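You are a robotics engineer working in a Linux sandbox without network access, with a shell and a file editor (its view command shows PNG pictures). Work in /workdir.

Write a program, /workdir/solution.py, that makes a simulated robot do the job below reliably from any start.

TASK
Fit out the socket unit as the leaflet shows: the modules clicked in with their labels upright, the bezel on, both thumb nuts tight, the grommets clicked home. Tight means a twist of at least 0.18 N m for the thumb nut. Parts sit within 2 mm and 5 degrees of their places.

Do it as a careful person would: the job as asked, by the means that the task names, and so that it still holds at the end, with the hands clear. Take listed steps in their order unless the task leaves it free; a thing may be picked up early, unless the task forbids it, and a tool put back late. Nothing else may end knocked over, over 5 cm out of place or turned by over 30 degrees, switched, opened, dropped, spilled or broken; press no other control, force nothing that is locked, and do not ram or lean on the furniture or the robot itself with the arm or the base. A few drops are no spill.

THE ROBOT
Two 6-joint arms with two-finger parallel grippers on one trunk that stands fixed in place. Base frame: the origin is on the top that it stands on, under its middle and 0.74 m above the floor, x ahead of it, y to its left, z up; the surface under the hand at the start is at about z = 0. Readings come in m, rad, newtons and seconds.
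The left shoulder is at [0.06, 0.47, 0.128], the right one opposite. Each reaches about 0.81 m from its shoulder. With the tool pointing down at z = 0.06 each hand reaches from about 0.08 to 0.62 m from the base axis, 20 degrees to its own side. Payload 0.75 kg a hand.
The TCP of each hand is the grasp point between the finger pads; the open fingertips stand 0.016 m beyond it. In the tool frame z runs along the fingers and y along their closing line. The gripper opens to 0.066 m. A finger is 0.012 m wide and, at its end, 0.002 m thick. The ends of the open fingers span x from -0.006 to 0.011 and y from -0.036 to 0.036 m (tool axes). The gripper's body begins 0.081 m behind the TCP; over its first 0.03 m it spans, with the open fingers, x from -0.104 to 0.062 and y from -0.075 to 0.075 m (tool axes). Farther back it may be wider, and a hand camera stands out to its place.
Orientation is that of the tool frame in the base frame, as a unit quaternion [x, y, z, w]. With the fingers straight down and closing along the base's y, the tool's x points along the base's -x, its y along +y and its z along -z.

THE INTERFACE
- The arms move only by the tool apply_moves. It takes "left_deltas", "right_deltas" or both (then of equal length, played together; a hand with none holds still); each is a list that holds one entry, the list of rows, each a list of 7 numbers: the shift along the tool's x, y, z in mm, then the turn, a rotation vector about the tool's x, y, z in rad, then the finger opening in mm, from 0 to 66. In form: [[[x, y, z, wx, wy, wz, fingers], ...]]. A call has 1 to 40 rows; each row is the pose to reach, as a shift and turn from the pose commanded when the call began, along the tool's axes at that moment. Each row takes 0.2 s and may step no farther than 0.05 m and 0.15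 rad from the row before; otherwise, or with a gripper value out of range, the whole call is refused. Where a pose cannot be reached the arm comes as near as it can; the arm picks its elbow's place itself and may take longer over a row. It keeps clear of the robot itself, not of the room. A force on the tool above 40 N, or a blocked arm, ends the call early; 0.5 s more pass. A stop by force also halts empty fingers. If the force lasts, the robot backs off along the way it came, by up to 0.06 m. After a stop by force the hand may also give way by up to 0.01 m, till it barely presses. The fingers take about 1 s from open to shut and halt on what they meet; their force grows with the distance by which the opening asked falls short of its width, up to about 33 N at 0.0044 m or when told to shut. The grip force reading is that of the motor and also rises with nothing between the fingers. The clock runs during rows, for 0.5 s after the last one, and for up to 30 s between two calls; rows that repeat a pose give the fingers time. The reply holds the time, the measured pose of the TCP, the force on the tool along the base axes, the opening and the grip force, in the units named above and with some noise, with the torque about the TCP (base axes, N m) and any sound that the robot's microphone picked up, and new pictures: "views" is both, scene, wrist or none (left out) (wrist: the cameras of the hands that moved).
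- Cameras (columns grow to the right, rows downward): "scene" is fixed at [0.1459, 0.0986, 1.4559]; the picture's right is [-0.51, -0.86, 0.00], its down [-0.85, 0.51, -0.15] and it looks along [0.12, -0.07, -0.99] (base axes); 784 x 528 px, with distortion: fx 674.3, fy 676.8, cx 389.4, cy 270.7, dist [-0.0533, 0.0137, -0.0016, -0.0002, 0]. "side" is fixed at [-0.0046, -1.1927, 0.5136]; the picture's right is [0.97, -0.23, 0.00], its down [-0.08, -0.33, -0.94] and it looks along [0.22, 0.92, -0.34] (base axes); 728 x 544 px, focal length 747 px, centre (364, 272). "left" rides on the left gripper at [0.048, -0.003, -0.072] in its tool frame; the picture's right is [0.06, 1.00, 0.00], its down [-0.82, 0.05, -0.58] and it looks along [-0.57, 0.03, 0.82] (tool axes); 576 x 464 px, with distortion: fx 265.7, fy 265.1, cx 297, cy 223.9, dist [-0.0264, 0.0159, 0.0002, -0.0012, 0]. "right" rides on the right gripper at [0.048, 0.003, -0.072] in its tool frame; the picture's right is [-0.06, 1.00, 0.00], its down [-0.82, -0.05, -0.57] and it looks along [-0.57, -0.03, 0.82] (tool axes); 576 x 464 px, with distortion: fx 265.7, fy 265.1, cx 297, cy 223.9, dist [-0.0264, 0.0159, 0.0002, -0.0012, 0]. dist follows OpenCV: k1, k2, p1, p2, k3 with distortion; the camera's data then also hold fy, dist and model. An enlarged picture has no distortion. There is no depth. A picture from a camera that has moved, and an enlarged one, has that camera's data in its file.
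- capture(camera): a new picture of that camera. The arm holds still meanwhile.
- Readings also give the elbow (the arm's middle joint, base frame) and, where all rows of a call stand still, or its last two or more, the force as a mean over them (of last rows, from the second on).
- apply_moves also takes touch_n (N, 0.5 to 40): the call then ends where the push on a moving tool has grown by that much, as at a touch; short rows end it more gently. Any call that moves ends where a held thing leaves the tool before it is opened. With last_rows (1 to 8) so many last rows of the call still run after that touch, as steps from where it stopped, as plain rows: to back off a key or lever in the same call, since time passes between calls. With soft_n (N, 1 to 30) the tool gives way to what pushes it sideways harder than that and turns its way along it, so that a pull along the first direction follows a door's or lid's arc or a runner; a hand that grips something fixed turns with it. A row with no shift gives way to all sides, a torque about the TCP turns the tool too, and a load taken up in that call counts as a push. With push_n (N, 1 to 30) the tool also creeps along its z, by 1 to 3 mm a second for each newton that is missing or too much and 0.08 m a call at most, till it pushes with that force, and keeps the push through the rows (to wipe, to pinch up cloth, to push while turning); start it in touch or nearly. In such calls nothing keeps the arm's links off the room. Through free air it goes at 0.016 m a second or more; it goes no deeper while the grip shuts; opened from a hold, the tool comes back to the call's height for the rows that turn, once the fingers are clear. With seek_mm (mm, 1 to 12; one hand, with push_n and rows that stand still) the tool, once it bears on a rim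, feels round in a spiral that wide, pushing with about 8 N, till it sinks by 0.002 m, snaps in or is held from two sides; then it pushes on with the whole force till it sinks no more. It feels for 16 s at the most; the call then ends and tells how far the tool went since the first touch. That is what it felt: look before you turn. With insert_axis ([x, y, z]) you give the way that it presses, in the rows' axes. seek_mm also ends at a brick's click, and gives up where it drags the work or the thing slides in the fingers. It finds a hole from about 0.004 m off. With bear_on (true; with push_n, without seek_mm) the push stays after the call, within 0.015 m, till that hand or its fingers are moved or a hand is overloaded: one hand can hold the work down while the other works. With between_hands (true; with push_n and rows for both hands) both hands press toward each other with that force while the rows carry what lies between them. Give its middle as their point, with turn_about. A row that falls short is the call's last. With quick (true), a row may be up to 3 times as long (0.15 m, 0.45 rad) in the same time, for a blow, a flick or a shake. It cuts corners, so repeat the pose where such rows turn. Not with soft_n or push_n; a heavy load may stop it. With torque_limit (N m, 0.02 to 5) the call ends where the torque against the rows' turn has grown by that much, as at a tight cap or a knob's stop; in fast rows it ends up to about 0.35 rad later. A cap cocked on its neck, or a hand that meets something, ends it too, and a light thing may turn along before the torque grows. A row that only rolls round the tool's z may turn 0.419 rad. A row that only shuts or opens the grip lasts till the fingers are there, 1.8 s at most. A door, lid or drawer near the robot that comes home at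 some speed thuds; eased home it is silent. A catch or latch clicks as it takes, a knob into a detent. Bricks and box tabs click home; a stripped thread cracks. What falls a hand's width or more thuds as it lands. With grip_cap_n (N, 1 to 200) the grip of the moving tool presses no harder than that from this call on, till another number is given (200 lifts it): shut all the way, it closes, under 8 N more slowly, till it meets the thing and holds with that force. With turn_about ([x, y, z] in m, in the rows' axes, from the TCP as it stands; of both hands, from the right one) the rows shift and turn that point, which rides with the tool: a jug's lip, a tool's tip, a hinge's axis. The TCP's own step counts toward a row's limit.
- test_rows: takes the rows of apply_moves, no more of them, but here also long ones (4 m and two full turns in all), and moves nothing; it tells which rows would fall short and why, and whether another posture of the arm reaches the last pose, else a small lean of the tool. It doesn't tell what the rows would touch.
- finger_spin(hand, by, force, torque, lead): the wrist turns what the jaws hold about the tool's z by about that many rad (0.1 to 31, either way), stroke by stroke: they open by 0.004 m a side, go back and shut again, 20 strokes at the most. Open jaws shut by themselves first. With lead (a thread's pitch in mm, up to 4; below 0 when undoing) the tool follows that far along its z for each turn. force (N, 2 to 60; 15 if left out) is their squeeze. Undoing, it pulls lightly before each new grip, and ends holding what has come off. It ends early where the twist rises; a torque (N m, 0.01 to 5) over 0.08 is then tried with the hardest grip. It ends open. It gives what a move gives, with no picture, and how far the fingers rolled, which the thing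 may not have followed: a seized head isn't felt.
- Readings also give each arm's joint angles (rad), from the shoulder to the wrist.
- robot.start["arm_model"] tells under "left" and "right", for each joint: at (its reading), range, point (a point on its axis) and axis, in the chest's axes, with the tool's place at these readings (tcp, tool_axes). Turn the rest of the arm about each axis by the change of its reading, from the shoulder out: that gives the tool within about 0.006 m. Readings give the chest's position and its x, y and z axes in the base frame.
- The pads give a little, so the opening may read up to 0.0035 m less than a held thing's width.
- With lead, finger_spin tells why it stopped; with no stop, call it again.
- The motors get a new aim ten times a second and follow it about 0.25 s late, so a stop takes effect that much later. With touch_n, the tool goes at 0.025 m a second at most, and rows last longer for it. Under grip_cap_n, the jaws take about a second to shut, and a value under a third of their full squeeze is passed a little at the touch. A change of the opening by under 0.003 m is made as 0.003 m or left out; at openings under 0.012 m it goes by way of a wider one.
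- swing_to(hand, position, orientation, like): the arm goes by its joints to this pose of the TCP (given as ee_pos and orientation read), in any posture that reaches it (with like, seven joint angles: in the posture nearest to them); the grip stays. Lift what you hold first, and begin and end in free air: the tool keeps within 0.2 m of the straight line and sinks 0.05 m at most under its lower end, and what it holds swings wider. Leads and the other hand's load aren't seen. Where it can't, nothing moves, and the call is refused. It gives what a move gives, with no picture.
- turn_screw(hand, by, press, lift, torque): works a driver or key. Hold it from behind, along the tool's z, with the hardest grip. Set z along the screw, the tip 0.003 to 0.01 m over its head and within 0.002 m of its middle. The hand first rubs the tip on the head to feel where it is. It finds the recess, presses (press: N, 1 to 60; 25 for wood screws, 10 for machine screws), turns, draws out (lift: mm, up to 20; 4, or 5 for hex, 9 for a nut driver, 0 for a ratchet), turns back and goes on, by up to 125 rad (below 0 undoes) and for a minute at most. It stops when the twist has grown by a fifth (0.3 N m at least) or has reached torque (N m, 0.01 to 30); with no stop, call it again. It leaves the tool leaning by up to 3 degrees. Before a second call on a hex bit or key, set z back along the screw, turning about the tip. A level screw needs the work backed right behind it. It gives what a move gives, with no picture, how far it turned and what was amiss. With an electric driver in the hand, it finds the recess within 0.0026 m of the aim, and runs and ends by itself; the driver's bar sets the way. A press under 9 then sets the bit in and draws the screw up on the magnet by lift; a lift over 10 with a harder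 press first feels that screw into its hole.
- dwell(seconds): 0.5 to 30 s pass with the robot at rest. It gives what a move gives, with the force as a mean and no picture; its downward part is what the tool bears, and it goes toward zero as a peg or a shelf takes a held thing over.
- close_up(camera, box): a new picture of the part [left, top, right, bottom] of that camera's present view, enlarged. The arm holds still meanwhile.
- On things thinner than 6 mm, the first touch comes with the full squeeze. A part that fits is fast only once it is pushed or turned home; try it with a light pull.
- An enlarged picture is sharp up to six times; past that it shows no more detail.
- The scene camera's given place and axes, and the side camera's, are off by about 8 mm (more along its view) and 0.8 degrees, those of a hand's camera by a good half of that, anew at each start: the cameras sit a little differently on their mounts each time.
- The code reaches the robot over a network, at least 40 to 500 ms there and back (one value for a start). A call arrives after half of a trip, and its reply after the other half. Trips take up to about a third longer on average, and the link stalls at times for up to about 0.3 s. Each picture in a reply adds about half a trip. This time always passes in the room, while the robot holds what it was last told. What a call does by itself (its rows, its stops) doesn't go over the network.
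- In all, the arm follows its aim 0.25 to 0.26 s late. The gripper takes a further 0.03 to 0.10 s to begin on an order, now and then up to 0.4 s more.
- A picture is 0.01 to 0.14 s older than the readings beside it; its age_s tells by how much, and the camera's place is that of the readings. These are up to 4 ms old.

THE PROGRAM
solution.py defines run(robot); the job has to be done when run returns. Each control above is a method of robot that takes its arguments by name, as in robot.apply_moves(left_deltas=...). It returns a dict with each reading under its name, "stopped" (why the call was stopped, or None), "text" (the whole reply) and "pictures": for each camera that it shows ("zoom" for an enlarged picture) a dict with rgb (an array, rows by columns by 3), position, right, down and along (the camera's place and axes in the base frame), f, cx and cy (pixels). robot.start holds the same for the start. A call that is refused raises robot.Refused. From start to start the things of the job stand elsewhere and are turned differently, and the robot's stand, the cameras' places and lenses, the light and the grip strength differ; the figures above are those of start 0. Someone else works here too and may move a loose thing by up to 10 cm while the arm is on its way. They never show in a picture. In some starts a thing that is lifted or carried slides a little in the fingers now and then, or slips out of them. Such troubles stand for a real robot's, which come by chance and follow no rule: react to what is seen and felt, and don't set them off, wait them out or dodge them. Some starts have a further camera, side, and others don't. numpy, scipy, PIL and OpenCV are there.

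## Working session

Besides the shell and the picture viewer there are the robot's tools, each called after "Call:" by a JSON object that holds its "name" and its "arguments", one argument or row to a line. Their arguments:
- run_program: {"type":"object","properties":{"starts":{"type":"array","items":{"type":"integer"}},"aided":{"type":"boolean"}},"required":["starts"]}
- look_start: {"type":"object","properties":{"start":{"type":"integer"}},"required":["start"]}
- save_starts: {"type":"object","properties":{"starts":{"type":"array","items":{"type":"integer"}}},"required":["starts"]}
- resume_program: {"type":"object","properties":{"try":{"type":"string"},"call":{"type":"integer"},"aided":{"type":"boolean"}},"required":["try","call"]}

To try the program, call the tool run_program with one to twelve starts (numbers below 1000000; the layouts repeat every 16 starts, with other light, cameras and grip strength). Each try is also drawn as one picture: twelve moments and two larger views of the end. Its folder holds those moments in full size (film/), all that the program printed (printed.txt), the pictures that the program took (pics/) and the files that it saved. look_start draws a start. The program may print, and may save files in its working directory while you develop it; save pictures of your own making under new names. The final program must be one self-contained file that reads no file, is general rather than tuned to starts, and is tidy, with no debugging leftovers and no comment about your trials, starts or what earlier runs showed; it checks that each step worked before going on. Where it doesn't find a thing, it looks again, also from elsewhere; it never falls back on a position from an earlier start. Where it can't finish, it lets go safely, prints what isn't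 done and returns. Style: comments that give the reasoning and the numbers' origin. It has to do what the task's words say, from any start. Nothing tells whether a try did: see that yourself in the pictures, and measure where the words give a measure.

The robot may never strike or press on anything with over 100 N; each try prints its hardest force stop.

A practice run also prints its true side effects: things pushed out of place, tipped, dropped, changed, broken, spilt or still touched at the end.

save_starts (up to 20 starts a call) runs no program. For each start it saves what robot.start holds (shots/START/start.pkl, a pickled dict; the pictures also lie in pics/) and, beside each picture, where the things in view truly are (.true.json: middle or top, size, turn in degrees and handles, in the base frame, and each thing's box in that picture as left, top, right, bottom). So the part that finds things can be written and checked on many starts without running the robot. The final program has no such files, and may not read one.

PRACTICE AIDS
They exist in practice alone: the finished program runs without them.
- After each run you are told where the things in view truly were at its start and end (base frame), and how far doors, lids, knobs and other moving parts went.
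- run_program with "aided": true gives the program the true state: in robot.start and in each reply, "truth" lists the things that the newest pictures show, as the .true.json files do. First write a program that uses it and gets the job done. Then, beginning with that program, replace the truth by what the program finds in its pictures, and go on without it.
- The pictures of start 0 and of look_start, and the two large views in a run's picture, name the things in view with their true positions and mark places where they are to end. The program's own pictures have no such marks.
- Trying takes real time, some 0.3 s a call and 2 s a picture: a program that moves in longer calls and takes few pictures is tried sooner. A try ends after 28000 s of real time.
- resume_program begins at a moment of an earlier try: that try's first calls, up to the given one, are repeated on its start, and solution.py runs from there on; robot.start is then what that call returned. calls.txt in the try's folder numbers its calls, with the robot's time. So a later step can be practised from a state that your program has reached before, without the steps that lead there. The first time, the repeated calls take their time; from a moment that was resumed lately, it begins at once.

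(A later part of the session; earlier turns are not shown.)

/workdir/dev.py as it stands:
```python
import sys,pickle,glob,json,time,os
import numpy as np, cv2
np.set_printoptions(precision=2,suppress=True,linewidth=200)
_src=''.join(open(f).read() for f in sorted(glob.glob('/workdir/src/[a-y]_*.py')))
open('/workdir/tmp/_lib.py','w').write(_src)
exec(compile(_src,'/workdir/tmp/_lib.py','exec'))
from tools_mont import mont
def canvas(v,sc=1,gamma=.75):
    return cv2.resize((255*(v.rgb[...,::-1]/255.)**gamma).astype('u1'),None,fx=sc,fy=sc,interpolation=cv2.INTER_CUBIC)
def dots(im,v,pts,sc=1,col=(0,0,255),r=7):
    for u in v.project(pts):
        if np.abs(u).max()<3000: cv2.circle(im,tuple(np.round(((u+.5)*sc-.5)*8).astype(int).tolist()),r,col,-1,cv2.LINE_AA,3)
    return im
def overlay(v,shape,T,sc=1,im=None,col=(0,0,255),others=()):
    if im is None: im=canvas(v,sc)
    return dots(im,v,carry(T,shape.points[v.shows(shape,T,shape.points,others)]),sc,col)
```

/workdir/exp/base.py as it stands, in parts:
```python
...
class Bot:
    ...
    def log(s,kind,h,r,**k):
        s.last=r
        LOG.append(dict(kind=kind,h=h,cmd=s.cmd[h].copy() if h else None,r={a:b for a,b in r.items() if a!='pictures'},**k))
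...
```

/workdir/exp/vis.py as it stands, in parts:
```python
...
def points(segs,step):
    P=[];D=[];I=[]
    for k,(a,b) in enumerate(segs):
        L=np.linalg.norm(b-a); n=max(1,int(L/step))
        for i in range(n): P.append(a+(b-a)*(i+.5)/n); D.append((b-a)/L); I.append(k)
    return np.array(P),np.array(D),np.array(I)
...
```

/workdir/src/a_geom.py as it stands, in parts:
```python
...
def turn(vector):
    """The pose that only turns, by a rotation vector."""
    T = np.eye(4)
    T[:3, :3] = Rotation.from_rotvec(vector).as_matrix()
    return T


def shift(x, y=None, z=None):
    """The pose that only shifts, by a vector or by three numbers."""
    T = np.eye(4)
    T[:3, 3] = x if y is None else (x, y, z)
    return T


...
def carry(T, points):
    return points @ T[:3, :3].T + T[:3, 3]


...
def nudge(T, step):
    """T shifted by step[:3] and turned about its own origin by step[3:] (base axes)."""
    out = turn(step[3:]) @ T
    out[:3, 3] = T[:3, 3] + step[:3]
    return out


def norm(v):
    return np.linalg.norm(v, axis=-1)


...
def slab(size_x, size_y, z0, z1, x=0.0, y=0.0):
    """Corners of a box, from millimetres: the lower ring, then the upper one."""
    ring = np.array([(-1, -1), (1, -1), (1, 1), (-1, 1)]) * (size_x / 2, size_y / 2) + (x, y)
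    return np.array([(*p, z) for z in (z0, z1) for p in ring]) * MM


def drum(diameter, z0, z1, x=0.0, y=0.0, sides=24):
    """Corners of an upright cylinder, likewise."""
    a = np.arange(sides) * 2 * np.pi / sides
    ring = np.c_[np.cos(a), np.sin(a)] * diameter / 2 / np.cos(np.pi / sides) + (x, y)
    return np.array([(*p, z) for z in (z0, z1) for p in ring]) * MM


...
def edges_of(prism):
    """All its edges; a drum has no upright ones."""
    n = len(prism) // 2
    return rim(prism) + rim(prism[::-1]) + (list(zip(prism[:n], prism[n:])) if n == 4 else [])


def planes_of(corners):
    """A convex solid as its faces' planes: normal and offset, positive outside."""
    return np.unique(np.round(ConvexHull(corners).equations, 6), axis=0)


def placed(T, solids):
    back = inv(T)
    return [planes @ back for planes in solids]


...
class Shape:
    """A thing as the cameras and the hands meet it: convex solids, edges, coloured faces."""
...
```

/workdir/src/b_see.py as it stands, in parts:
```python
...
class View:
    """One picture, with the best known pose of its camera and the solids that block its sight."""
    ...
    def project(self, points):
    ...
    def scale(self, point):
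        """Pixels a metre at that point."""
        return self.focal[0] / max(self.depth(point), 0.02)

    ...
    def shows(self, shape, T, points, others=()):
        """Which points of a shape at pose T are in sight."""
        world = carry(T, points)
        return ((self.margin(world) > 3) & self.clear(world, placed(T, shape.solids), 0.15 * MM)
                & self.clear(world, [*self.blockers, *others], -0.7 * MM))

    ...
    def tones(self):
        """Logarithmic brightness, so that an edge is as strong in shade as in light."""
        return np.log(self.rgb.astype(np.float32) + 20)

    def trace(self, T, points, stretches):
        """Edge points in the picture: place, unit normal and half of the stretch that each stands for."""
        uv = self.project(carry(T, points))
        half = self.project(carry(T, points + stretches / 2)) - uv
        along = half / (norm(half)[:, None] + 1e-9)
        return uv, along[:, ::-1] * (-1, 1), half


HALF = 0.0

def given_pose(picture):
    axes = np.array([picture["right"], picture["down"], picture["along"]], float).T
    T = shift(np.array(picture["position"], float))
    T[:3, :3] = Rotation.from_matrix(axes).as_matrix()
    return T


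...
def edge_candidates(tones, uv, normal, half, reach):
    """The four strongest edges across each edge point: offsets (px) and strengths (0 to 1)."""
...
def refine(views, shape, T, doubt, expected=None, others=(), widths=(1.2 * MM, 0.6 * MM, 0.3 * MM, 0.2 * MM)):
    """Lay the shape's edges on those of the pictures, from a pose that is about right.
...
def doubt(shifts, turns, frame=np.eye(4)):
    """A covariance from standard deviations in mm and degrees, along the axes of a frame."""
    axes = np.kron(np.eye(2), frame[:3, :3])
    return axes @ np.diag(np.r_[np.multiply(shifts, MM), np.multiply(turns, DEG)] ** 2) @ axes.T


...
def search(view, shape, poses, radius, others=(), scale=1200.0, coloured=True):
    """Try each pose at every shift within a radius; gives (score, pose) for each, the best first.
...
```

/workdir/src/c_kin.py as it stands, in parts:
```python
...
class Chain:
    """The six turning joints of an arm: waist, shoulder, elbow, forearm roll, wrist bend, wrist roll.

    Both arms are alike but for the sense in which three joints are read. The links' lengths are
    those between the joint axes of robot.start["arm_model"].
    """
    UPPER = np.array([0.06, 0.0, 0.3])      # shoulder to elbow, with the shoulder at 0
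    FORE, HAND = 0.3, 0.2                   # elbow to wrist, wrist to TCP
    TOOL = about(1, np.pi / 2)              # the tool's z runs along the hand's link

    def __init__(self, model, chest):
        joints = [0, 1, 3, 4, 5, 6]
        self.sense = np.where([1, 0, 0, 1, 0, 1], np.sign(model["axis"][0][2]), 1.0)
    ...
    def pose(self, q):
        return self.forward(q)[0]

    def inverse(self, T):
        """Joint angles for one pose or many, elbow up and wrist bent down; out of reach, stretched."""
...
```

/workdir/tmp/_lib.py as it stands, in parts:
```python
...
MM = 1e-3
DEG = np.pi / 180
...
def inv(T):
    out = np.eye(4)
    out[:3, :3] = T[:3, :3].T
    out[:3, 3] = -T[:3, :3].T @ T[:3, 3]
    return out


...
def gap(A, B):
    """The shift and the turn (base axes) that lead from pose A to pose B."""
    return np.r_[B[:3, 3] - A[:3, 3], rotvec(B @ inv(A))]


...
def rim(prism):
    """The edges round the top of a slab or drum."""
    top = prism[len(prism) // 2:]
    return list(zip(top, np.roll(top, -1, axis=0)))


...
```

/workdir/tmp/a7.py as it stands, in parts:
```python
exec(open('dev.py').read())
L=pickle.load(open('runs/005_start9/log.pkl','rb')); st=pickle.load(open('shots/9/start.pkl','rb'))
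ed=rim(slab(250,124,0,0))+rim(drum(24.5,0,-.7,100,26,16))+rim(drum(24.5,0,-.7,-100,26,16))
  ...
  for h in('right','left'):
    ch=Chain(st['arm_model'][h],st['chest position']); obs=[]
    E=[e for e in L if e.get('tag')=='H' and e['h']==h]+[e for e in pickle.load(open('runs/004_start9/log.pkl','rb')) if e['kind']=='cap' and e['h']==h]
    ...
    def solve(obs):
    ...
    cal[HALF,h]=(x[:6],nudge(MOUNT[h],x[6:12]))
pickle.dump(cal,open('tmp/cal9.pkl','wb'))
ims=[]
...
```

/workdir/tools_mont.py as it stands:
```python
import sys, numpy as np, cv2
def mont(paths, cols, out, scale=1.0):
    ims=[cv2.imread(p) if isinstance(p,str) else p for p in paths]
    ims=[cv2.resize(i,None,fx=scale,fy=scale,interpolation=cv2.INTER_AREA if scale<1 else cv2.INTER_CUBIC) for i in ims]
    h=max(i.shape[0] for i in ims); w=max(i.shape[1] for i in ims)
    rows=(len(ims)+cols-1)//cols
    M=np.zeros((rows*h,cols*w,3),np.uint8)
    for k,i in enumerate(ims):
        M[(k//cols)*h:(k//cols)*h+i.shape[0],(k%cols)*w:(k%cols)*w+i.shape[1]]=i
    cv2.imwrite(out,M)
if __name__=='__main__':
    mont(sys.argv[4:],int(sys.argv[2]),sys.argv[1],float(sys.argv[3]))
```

View /workdir/tmp/m1.png

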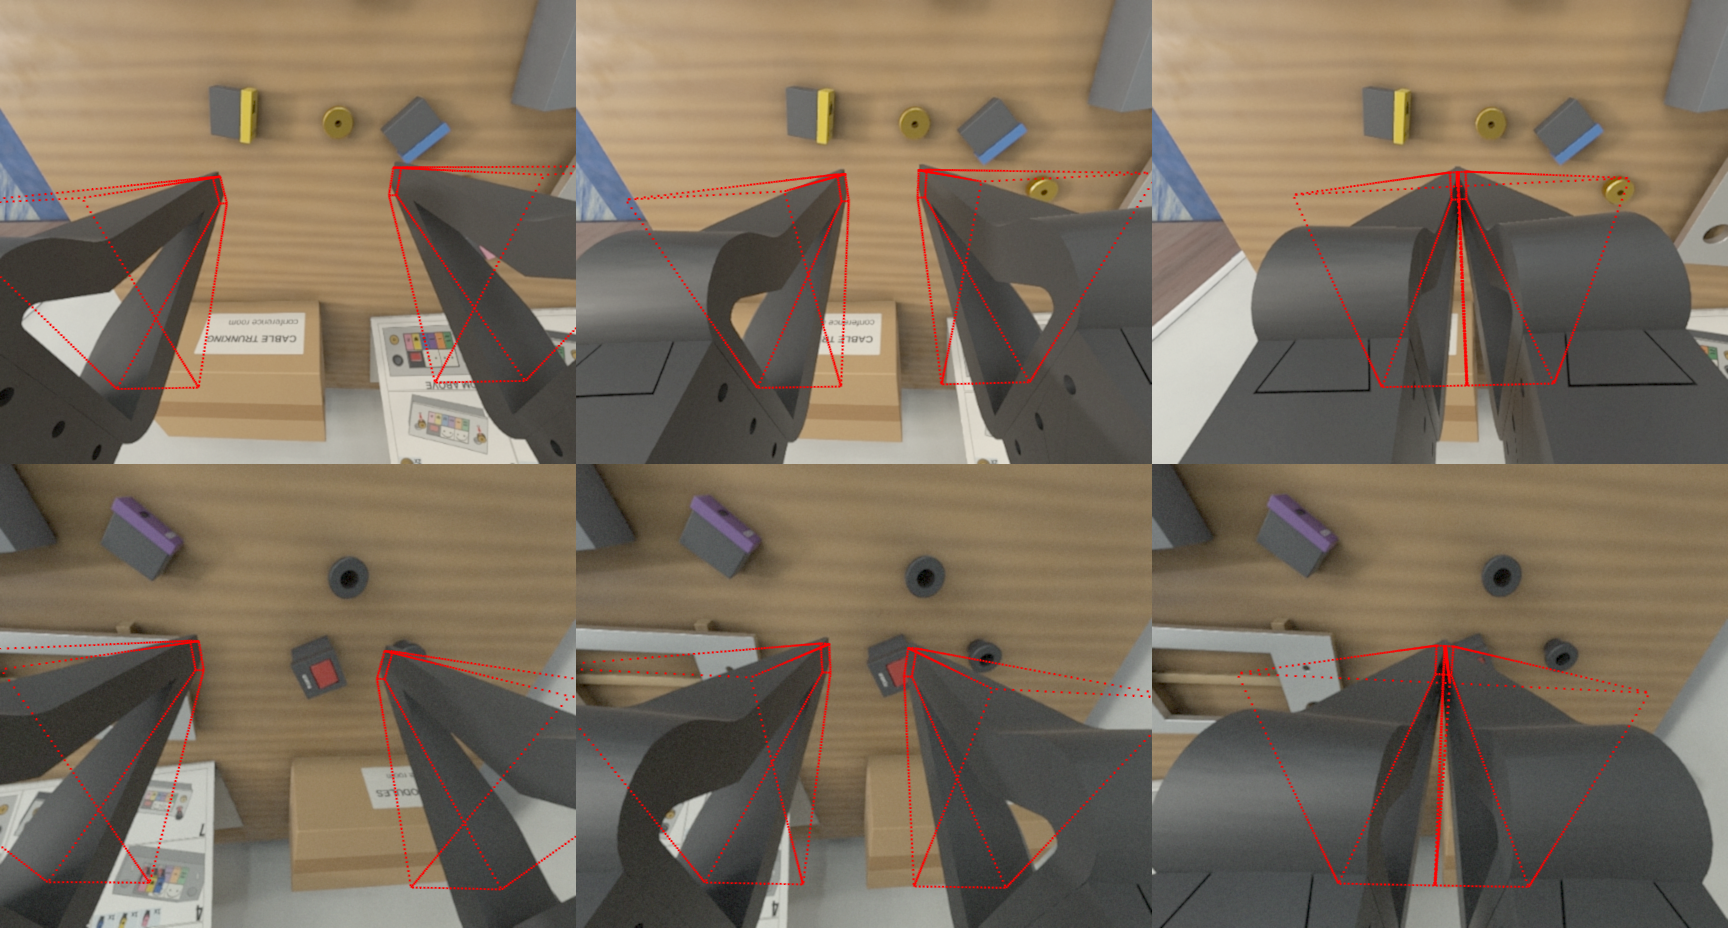

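```bash
cd /workdir; sed -i 's/^HALF = 0.0/HALF = 0.5/' src/b_see.py; cat > tmp/a8.py <<'E'
exec(open('dev.py').read())
L=pickle.load(open('runs/005_start9/log.pkl','rb')); st=pickle.load(open('shots/9/start.pkl','rb')); cal=pickle.load(open('tmp/cal9.pkl','rb'))
MOUNT={'left':shift(.0475,-.0029,-.0716)@turn([-.4900,-.4616,1.4595]),'right':shift(.0475,.0029,-.0716)@turn([-.4685,-.4981,1.5747])}
def fingers(T,w):
    out=[]
    for s in (1,-1):
        c=np.vstack([slab(13,3,16,16,0,1.5)[:4],slab(56,24,-62,-44,0,15)])+[0,w/2,0]; c[:,1]*=s; out.append(planes_of(c))
    return placed(T,out)
def view(e):
    h=e['h'];ch=Chain(st['arm_model'][h],st['chest position']); q=ch.inverse(given_pose(e['pic'])@inv(MOUNT[h])); Tt=ch.pose(q+cal[.5,h][0])
    return View(e['pic'],Tt@cal[.5,h][1],fingers(Tt,.066))
def module(p):
    cap=slab(p[0],p[1],-p[2],0); body=slab(p[3],p[4],-p[5],-p[2]); return [cap,body],edges_of(cap)+edges_of(body)[4:]
def mains(p):
    a,e=module(p); return a,e+rim(drum(p[6],0,0))
def switch(p):
    a,e=module(p); return a,e+rim(slab(p[6],p[7],0,0,0,p[8]))
def nut(p):
    b=drum(p[0],-p[1],-p[3]); t=drum(p[2],-1,0); return [np.vstack([b,t[24:]])],edges_of(b)+rim(t)+rim(drum(p[4],0,0,sides=10))
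def grom(p):
    b=drum(p[0],-p[1],-p[3]); t=drum(p[2],-1,0); s=drum(p[5],-p[6],-p[1]); return [np.vstack([b,t[24:]]),s],edges_of(b)+rim(t)+rim(drum(p[4],0,0,sides=12))+rim(s[::-1])
def bezel(p):
    o=slab(p[0],p[1],-p[2],0);w=slab(p[3],p[4],-p[2],0); a=(p[1]-p[4])/2;b=(p[0]-p[3])/2
    return [slab(p[0],a,-p[2],0,0,s*(p[1]-a)/2) for s in(1,-1)]+[slab(b,p[1],-p[2],0,s*(p[0]-b)/2,0) for s in(1,-1)],edges_of(o)+edges_of(w)+sum([rim(drum(p[5],0,0,s*100,26,16))+rim(drum(p[6],0,0,s*100,-32,8)) for s in(1,-1)],[])
lie=lambda x,y:[shift(x,y,.0105)@turn(Z*a*DEG)@turn(Y*87*DEG)@shift(0,0,.0195) for a in range(0,360,5)]
up=lambda x,y,z,A:[shift(x,y,z)@turn(Z*a*DEG) for a in A]
ims=[]
for tag,fn,p,Ts in [('green',module,[22.5,45,9,18.5,41,39],lie(.194,-.255)),('blue',module,[22.5,45,9,18.5,41,39],lie(.322,-.213)),('video',module,[22.5,45,9,18.5,41,39],lie(.282,.191)),
    ('mains',mains,[45.5,45,9,41.5,41,39,38],up(.144,.283,.039,[150])),('switch',switch,[45.5,45,9,41.5,41,39,30,22,-5],up(.401,.336,.039,[-158])),
    ('nut',nut,[28,14,26,1,6.4],up(.313,-.283,.014,[0])),('grommet',grom,[34,8,32,1,16,23,28],up(.311,.358,.028,[0])),('bezel',bezel,[260,136,9,140,94,25,7.5],up(.419,.064,.023,[-95]))]:
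    V=[view(e) for e in L if e.get('tag')==tag]; p=np.array(p,float); mk=lambda p,step=3*MM:Shape(*fn(p),step=step)
    S=mk(p); T=search(V[0],S,Ts,.014,scale=1500)[0][1]
    Ti=[]
    for v in V:
        r=search(v,S,[T],.006,scale=2000); Ti.append(refine([v],S,r[0][1] if r else T,doubt([1.5]*3,[.7,.7,3])).pose)
    for it in range(6):
        S=mk(p); segs=fn(p)[1]; ns=[max(1,round(norm(b-a)/(3*MM))) for a,b in segs]
        pts=lambda p:np.array([a+(b-a)*(i+.5)/n for (a,b),n in zip(fn(p)[1],ns) for i in range(n)])
        dP=[(pts(p+e*.01)-S.points)/.01 for e in np.eye(len(p))]; A=np.eye(len(p))*1;b=np.zeros(len(p)); sup=[]
        Tm=nudge(Ti[0],np.median([gap(Ti[0],t) for t in Ti],0))
        for k,v in enumerate(V):
            f=refine([v],S,Ti[k],doubt([.6]*3,[.4,.4,1]),Tm); Ti[k]=T=f.pose; sup.append(f.support)
            s=v.shows(S,T,S.points)
            if s.sum()<8: continue
            uv,n,hf=v.trace(T,S.points[s],S.stretches[s]); sc=v.scale(T[:3,3]); sig=max(.7,sc*MM*(.6 if it<3 else .25))
            o,stv=edge_candidates(v.tones(),uv,n,hf,3*sig); w=stv*np.exp(-.5*(o/sig)**2); w/=w.sum(1,keepdims=True)+.15
            J=np.stack([((v.project(carry(T,S.points[s]+d[s]*.01))-uv)*n).sum(1)/.01 for d in dP],1)
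            A+=J.T@(J*w.sum(1)[:,None]); b+=J.T@(w*o).sum(1)
        p=p+1.3*np.linalg.solve(A,b)
    print(tag,p,'sup',np.mean(sup).round(2),'pos',Tm[:3,3]*1000,'mid',carry(Tm,S.middle)*1000,'axis',Tm[:3,2],'spread',np.std([gap(Tm,t) for t in Ti],0)*1000)
    k={'grommet':3,'switch':1,'nut':5}.get(tag,3); ims.append(overlay(V[k],S,Ti[k]))
mont(ims,4,'tmp/m1.png',.75)
E
time timeout 500 python3 tmp/a8.py
```

```text
green [22.3  44.69  9.02 18.98 41.57 38.83] sup 0.72 pos [ 165.77 -252.     10.93] mid [ 184.99 -254.67   10.03] axis [-0.99  0.14  0.05] spread [0.41 0.41 0.32 4.8  4.4  4.68]
blue [22.21 44.8   8.76 18.61 41.6  38.66] sup 0.7 pos [ 328.31 -200.64   11.02] mid [ 314.1  -213.69    9.89] axis [0.74 0.68 0.06] spread [0.15 0.12 0.29 5.67 4.4  3.47]
video [22.33 44.68  9.06 18.88 41.37 38.83] sup 0.71 pos [272.52 209.42  14.22] mid [286.53 196.    13.33] axis [-0.72  0.69  0.05] spread [0.16 0.25 0.21 5.67 5.07 4.26]
mains [45.36 44.84  8.73 41.87 41.34 38.51 37.97] sup 0.73 pos [147.31 286.5   41.3 ] mid [147.48 286.58  22.03] axis [-0.01 -0.    1.  ] spread [0.43 0.43 0.26 5.92 5.69 2.79]
switch [45.17 44.72  8.42 42.09 41.69 38.65 29.53 21.43 -5.17] sup 0.69 pos [404.52 341.23  41.32] mid [404.65 341.22  21.98] axis [-0.01  0.    1.  ] spread [0.5  0.35 0.26 5.75 5.11 3.39]
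nut [28.03 12.22 26.22  1.46  6.45] sup 0.66 pos [ 304.34 -283.12   12.83] mid [ 304.32 -283.12    6.69] axis [ 0. -0.  1.] spread [0.55 0.34 0.54 2.32 2.48 0.05]
grommet [33.87  8.21 32.18  1.34 15.55 23.33 26.94] sup 0.71 pos [314.76 362.92  30.17] mid [314.87 362.9   16.63] axis [-0.01  0.    1.  ] spread [0.57 0.41 0.33 3.   3.31 0.17]
bezel [260.26 136.46   8.01 138.96  93.81  24.92   5.68] sup 0.76 pos [412.69  61.63  21.84] mid [412.68  61.63  17.84] axis [ 0. -0.  1.] spread [0.29 0.33 0.15 1.   2.21 0.88]
real	0m14.024s
user	0m13.888s
sys	0m0.584s
```

View /workdir/tmp/m1.png

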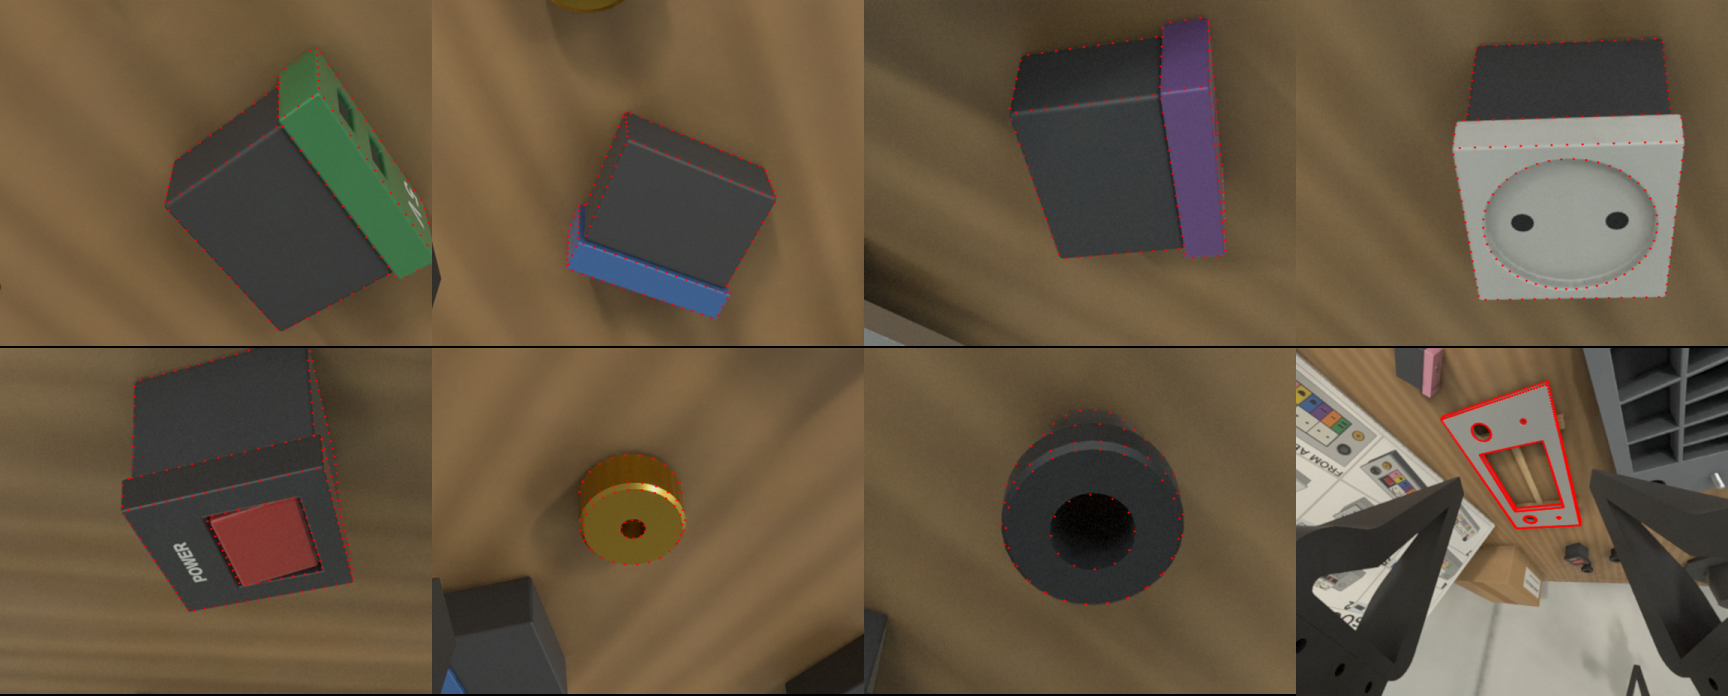

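```bash
cd /workdir && ls -la . src exp tmp runs && cat dev.py && cat src/a_geom.py
```

```text
.:
total 52
drwxr-xr-x  9 agent agent 4096 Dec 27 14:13 .
drwxr-xr-x 22 root  root  4096 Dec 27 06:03 ..
-rw-r--r--  1 agent agent  873 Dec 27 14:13 dev.py
drwxr-xr-x  2 agent agent 4096 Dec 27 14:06 exp
drwxr-xr-x  2 agent agent 4096 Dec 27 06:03 pics
drwxr-xr-x  8 agent agent 4096 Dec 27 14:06 runs
drwxr-xr-x 18 agent agent 4096 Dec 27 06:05 shots
-rw-r--r--  1 agent agent 6513 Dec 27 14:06 solution.py
drwxr-xr-x  2 agent agent 4096 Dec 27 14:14 src
drwxr-xr-x  3 agent agent 4096 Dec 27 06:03 start0
drwxr-xr-x  2 agent agent 4096 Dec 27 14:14 tmp
-rw-r--r--  1 agent agent  630 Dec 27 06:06 tools_mont.py

exp:
total 28
drwxr-xr-x 2 agent agent 4096 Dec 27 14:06 .
drwxr-xr-x 9 agent agent 4096 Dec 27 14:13 ..
-rw-r--r-- 1 agent agent 1562 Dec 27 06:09 base.py
-rw-r--r-- 1 agent agent  231 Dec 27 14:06 guard.py
-rw-r--r-- 1 agent agent 1441 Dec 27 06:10 kin.py
-rw-r--r-- 1 agent agent 4450 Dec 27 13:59 vis.py

runs:
total 32
drwxr-xr-x 8 agent agent 4096 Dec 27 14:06 .
drwxr-xr-x 9 agent agent 4096 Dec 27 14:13 ..
drwxr-xr-x 4 agent agent 4096 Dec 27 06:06 002_start0
drwxr-xr-x 4 agent agent 4096 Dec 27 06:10 003_start3
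drwxr-xr-x 4 agent agent 4096 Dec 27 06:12 004_start3
drwxr-xr-x 4 agent agent 4096 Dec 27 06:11 004_start4
drwxr-xr-x 4 agent agent 4096 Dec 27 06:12 004_start9
drwxr-xr-x 4 agent agent 4096 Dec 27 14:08 005_start9

src:
total 32
drwxr-xr-x 2 agent agent  4096 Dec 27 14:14 .
drwxr-xr-x 9 agent agent  4096 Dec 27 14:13 ..
-rw-r--r-- 1 agent agent  4698 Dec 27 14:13 a_geom.py
-rw-r--r-- 1 agent agent 11737 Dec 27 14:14 b_see.py
-rw-r--r-- 1 agent agent  3939 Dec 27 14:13 c_kin.py

tmp:
total 133468
drwxr-xr-x 2 agent agent      4096 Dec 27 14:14 .
drwxr-xr-x 9 agent agent      4096 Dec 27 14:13 ..
-rw-r--r-- 1 agent agent     20374 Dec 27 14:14 _lib.py
-rw-r--r-- 1 agent agent       491 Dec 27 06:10 a1.py
-rw-r--r-- 1 agent agent      1427 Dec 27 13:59 a2.py
-rw-r--r-- 1 agent agent      1719 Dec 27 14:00 a3.py
-rw-r--r-- 1 agent agent      1254 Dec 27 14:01 a4.py
-rw-r--r-- 1 agent agent      2189 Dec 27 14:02 a5.py
-rw-r--r-- 1 agent agent       689 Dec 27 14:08 a6.py
-rw-r--r-- 1 agent agent      2992 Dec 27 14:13 a7.py
-rw-r--r-- 1 agent agent      3951 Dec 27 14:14 a8.py
-rw-r--r-- 1 agent agent      1145 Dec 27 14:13 cal9.pkl
-rw-r--r-- 1 agent agent 125397325 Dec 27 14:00 hfit.pkl
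-rw-r--r-- 1 agent agent   6200912 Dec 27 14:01 hmed.npy
-rw-r--r-- 1 agent agent     84275 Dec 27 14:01 kd.pkl
-rw-r--r-- 1 agent agent       750 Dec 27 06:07 leaf.py
-rw-r--r-- 1 agent agent   1359814 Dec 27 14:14 m1.png
-rw-r--r-- 1 agent agent   1589945 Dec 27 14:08 m2.png
-rw-r--r-- 1 agent agent   1961376 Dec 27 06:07 m3.png
import sys,pickle,glob,json,time,os
import numpy as np, cv2
np.set_printoptions(precision=2,suppress=True,linewidth=200)
_src=''.join(open(f).read() for f in sorted(glob.glob('/workdir/src/[a-y]_*.py')))
open('/workdir/tmp/_lib.py','w').write(_src)
exec(compile(_src,'/workdir/tmp/_lib.py','exec'))
from tools_mont import mont
def canvas(v,sc=1,gamma=.75):
    return cv2.resize((255*(v.rgb[...,::-1]/255.)**gamma).astype('u1'),None,fx=sc,fy=sc,interpolation=cv2.INTER_CUBIC)
def dots(im,v,pts,sc=1,col=(0,0,255),r=7):
    for u in v.project(pts):
        if np.abs(u).max()<3000: cv2.circle(im,tuple(np.round(((u+.5)*sc-.5)*8).astype(int).tolist()),r,col,-1,cv2.LINE_AA,3)
    return im
def overlay(v,shape,T,sc=1,im=None,col=(0,0,255),others=()):
    if im is None: im=canvas(v,sc)
    return dots(im,v,carry(T,shape.points[v.shows(shape,T,shape.points,others)]),sc,col)
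import copy
import itertools
import re

import cv2
import numpy as np
from scipy.spatial import ConvexHull
from scipy.spatial.transform import Rotation

MM = 1e-3
DEG = np.pi / 180
X, Y, Z = np.eye(3)


# ---------------------------------------------------------------- poses (4 x 4, metres)

def turn(vector):
    """The pose that only turns, by a rotation vector."""
    T = np.eye(4)
    T[:3, :3] = Rotation.from_rotvec(vector).as_matrix()
    return T


def shift(x, y=None, z=None):
    """The pose that only shifts, by a vector or by three numbers."""
    T = np.eye(4)
    T[:3, 3] = x if y is None else (x, y, z)
    return T


def inv(T):
    out = np.eye(4)
    out[:3, :3] = T[:3, :3].T
    out[:3, 3] = -T[:3, :3].T @ T[:3, 3]
    return out


def carry(T, points):
    return points @ T[:3, :3].T + T[:3, 3]


def rotvec(T):
    return Rotation.from_matrix(T[:3, :3]).as_rotvec()


def gap(A, B):
    """The shift and the turn (base axes) that lead from pose A to pose B."""
    return np.r_[B[:3, 3] - A[:3, 3], rotvec(B @ inv(A))]


def nudge(T, step):
    """T shifted by step[:3] and turned about its own origin by step[3:] (base axes)."""
    out = turn(step[3:]) @ T
    out[:3, 3] = T[:3, 3] + step[:3]
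    return out


def norm(v):
    return np.linalg.norm(v, axis=-1)


def heading(T):
    return np.arctan2(T[1, 0], T[0, 0])


def level(T, z):
    """T stood level at height z, with its heading kept."""
    return shift(T[0, 3], T[1, 3], z) @ turn(Z * heading(T))


DOWN = turn(Y * np.pi)      # fingers straight down, closing along y


# ---------------------------------------------------------------- shapes

def slab(size_x, size_y, z0, z1, x=0.0, y=0.0):
    """Corners of a box, from millimetres: the lower ring, then the upper one."""
    ring = np.array([(-1, -1), (1, -1), (1, 1), (-1, 1)]) * (size_x / 2, size_y / 2) + (x, y)
    return np.array([(*p, z) for z in (z0, z1) for p in ring]) * MM


def drum(diameter, z0, z1, x=0.0, y=0.0, sides=24):
    """Corners of an upright cylinder, likewise."""
    a = np.arange(sides) * 2 * np.pi / sides
    ring = np.c_[np.cos(a), np.sin(a)] * diameter / 2 / np.cos(np.pi / sides) + (x, y)
    return np.array([(*p, z) for z in (z0, z1) for p in ring]) * MM


def rim(prism):
    """The edges round the top of a slab or drum."""
    top = prism[len(prism) // 2:]
    return list(zip(top, np.roll(top, -1, axis=0)))


def edges_of(prism):
    """All its edges; a drum has no upright ones."""
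    n = len(prism) // 2
    return rim(prism) + rim(prism[::-1]) + (list(zip(prism[:n], prism[n:])) if n == 4 else [])


def planes_of(corners):
    """A convex solid as its faces' planes: normal and offset, positive outside."""
    return np.unique(np.round(ConvexHull(corners).equations, 6), axis=0)


def placed(T, solids):
    back = inv(T)
    return [planes @ back for planes in solids]


def distance(points, planes):
    """How far points lie outside a convex solid (too little, off its corners)."""
    return (points @ planes[:, :3].T + planes[:, 3]).max(axis=-1)


def spread(segments, step):
    """Points along segments, about one step apart, each with its stretch of the segment."""
    points, stretches = [], []
    for a, b in segments:
        n = max(1, round(norm(b - a) / step))
        points += [a + (b - a) * (i + 0.5) / n for i in range(n)]
        stretches += [(b - a) / n] * n
    return np.array(points), np.array(stretches)


def skin(prism, step):
    """Points on the faces of a slab or drum, inside of its edges."""
    n = len(prism) // 2
    points = []
    low, high = prism[:n], prism[n:]
    for ring in (low, high):
        middle = ring.mean(axis=0)
        outline = spread(list(zip(ring, np.roll(ring, -1, axis=0))), step)[0]
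        layers = max(1, round(norm(outline - middle).min() / step))
        for k in range(layers):
            points += list((middle + (outline - middle) * (k + 0.6) / (layers + 0.2))[k % 2::layers - k])
    foot = spread(list(zip(low, np.roll(low, -1, axis=0))), step)[0]
    rise = high[0] - low[0]
    layers = max(1, round(norm(rise) / step))
    for k in range(layers):
        points += list(foot + rise * (k + 0.5) / layers)
    return np.array(points)


class Shape:
    """A thing as the cameras and the hands meet it: convex solids, edges, coloured faces."""

    def __init__(self, prisms, edges, paint=(), step=3 * MM):
        self.corners = np.vstack(prisms)
        self.solids = [planes_of(p) for p in prisms]
        self.points, self.stretches = spread(edges, step)
        self.paint = list(paint)            # pairs of a colour's name and points that have it
        self.middle = (self.corners.min(axis=0) + self.corners.max(axis=0)) / 2
```

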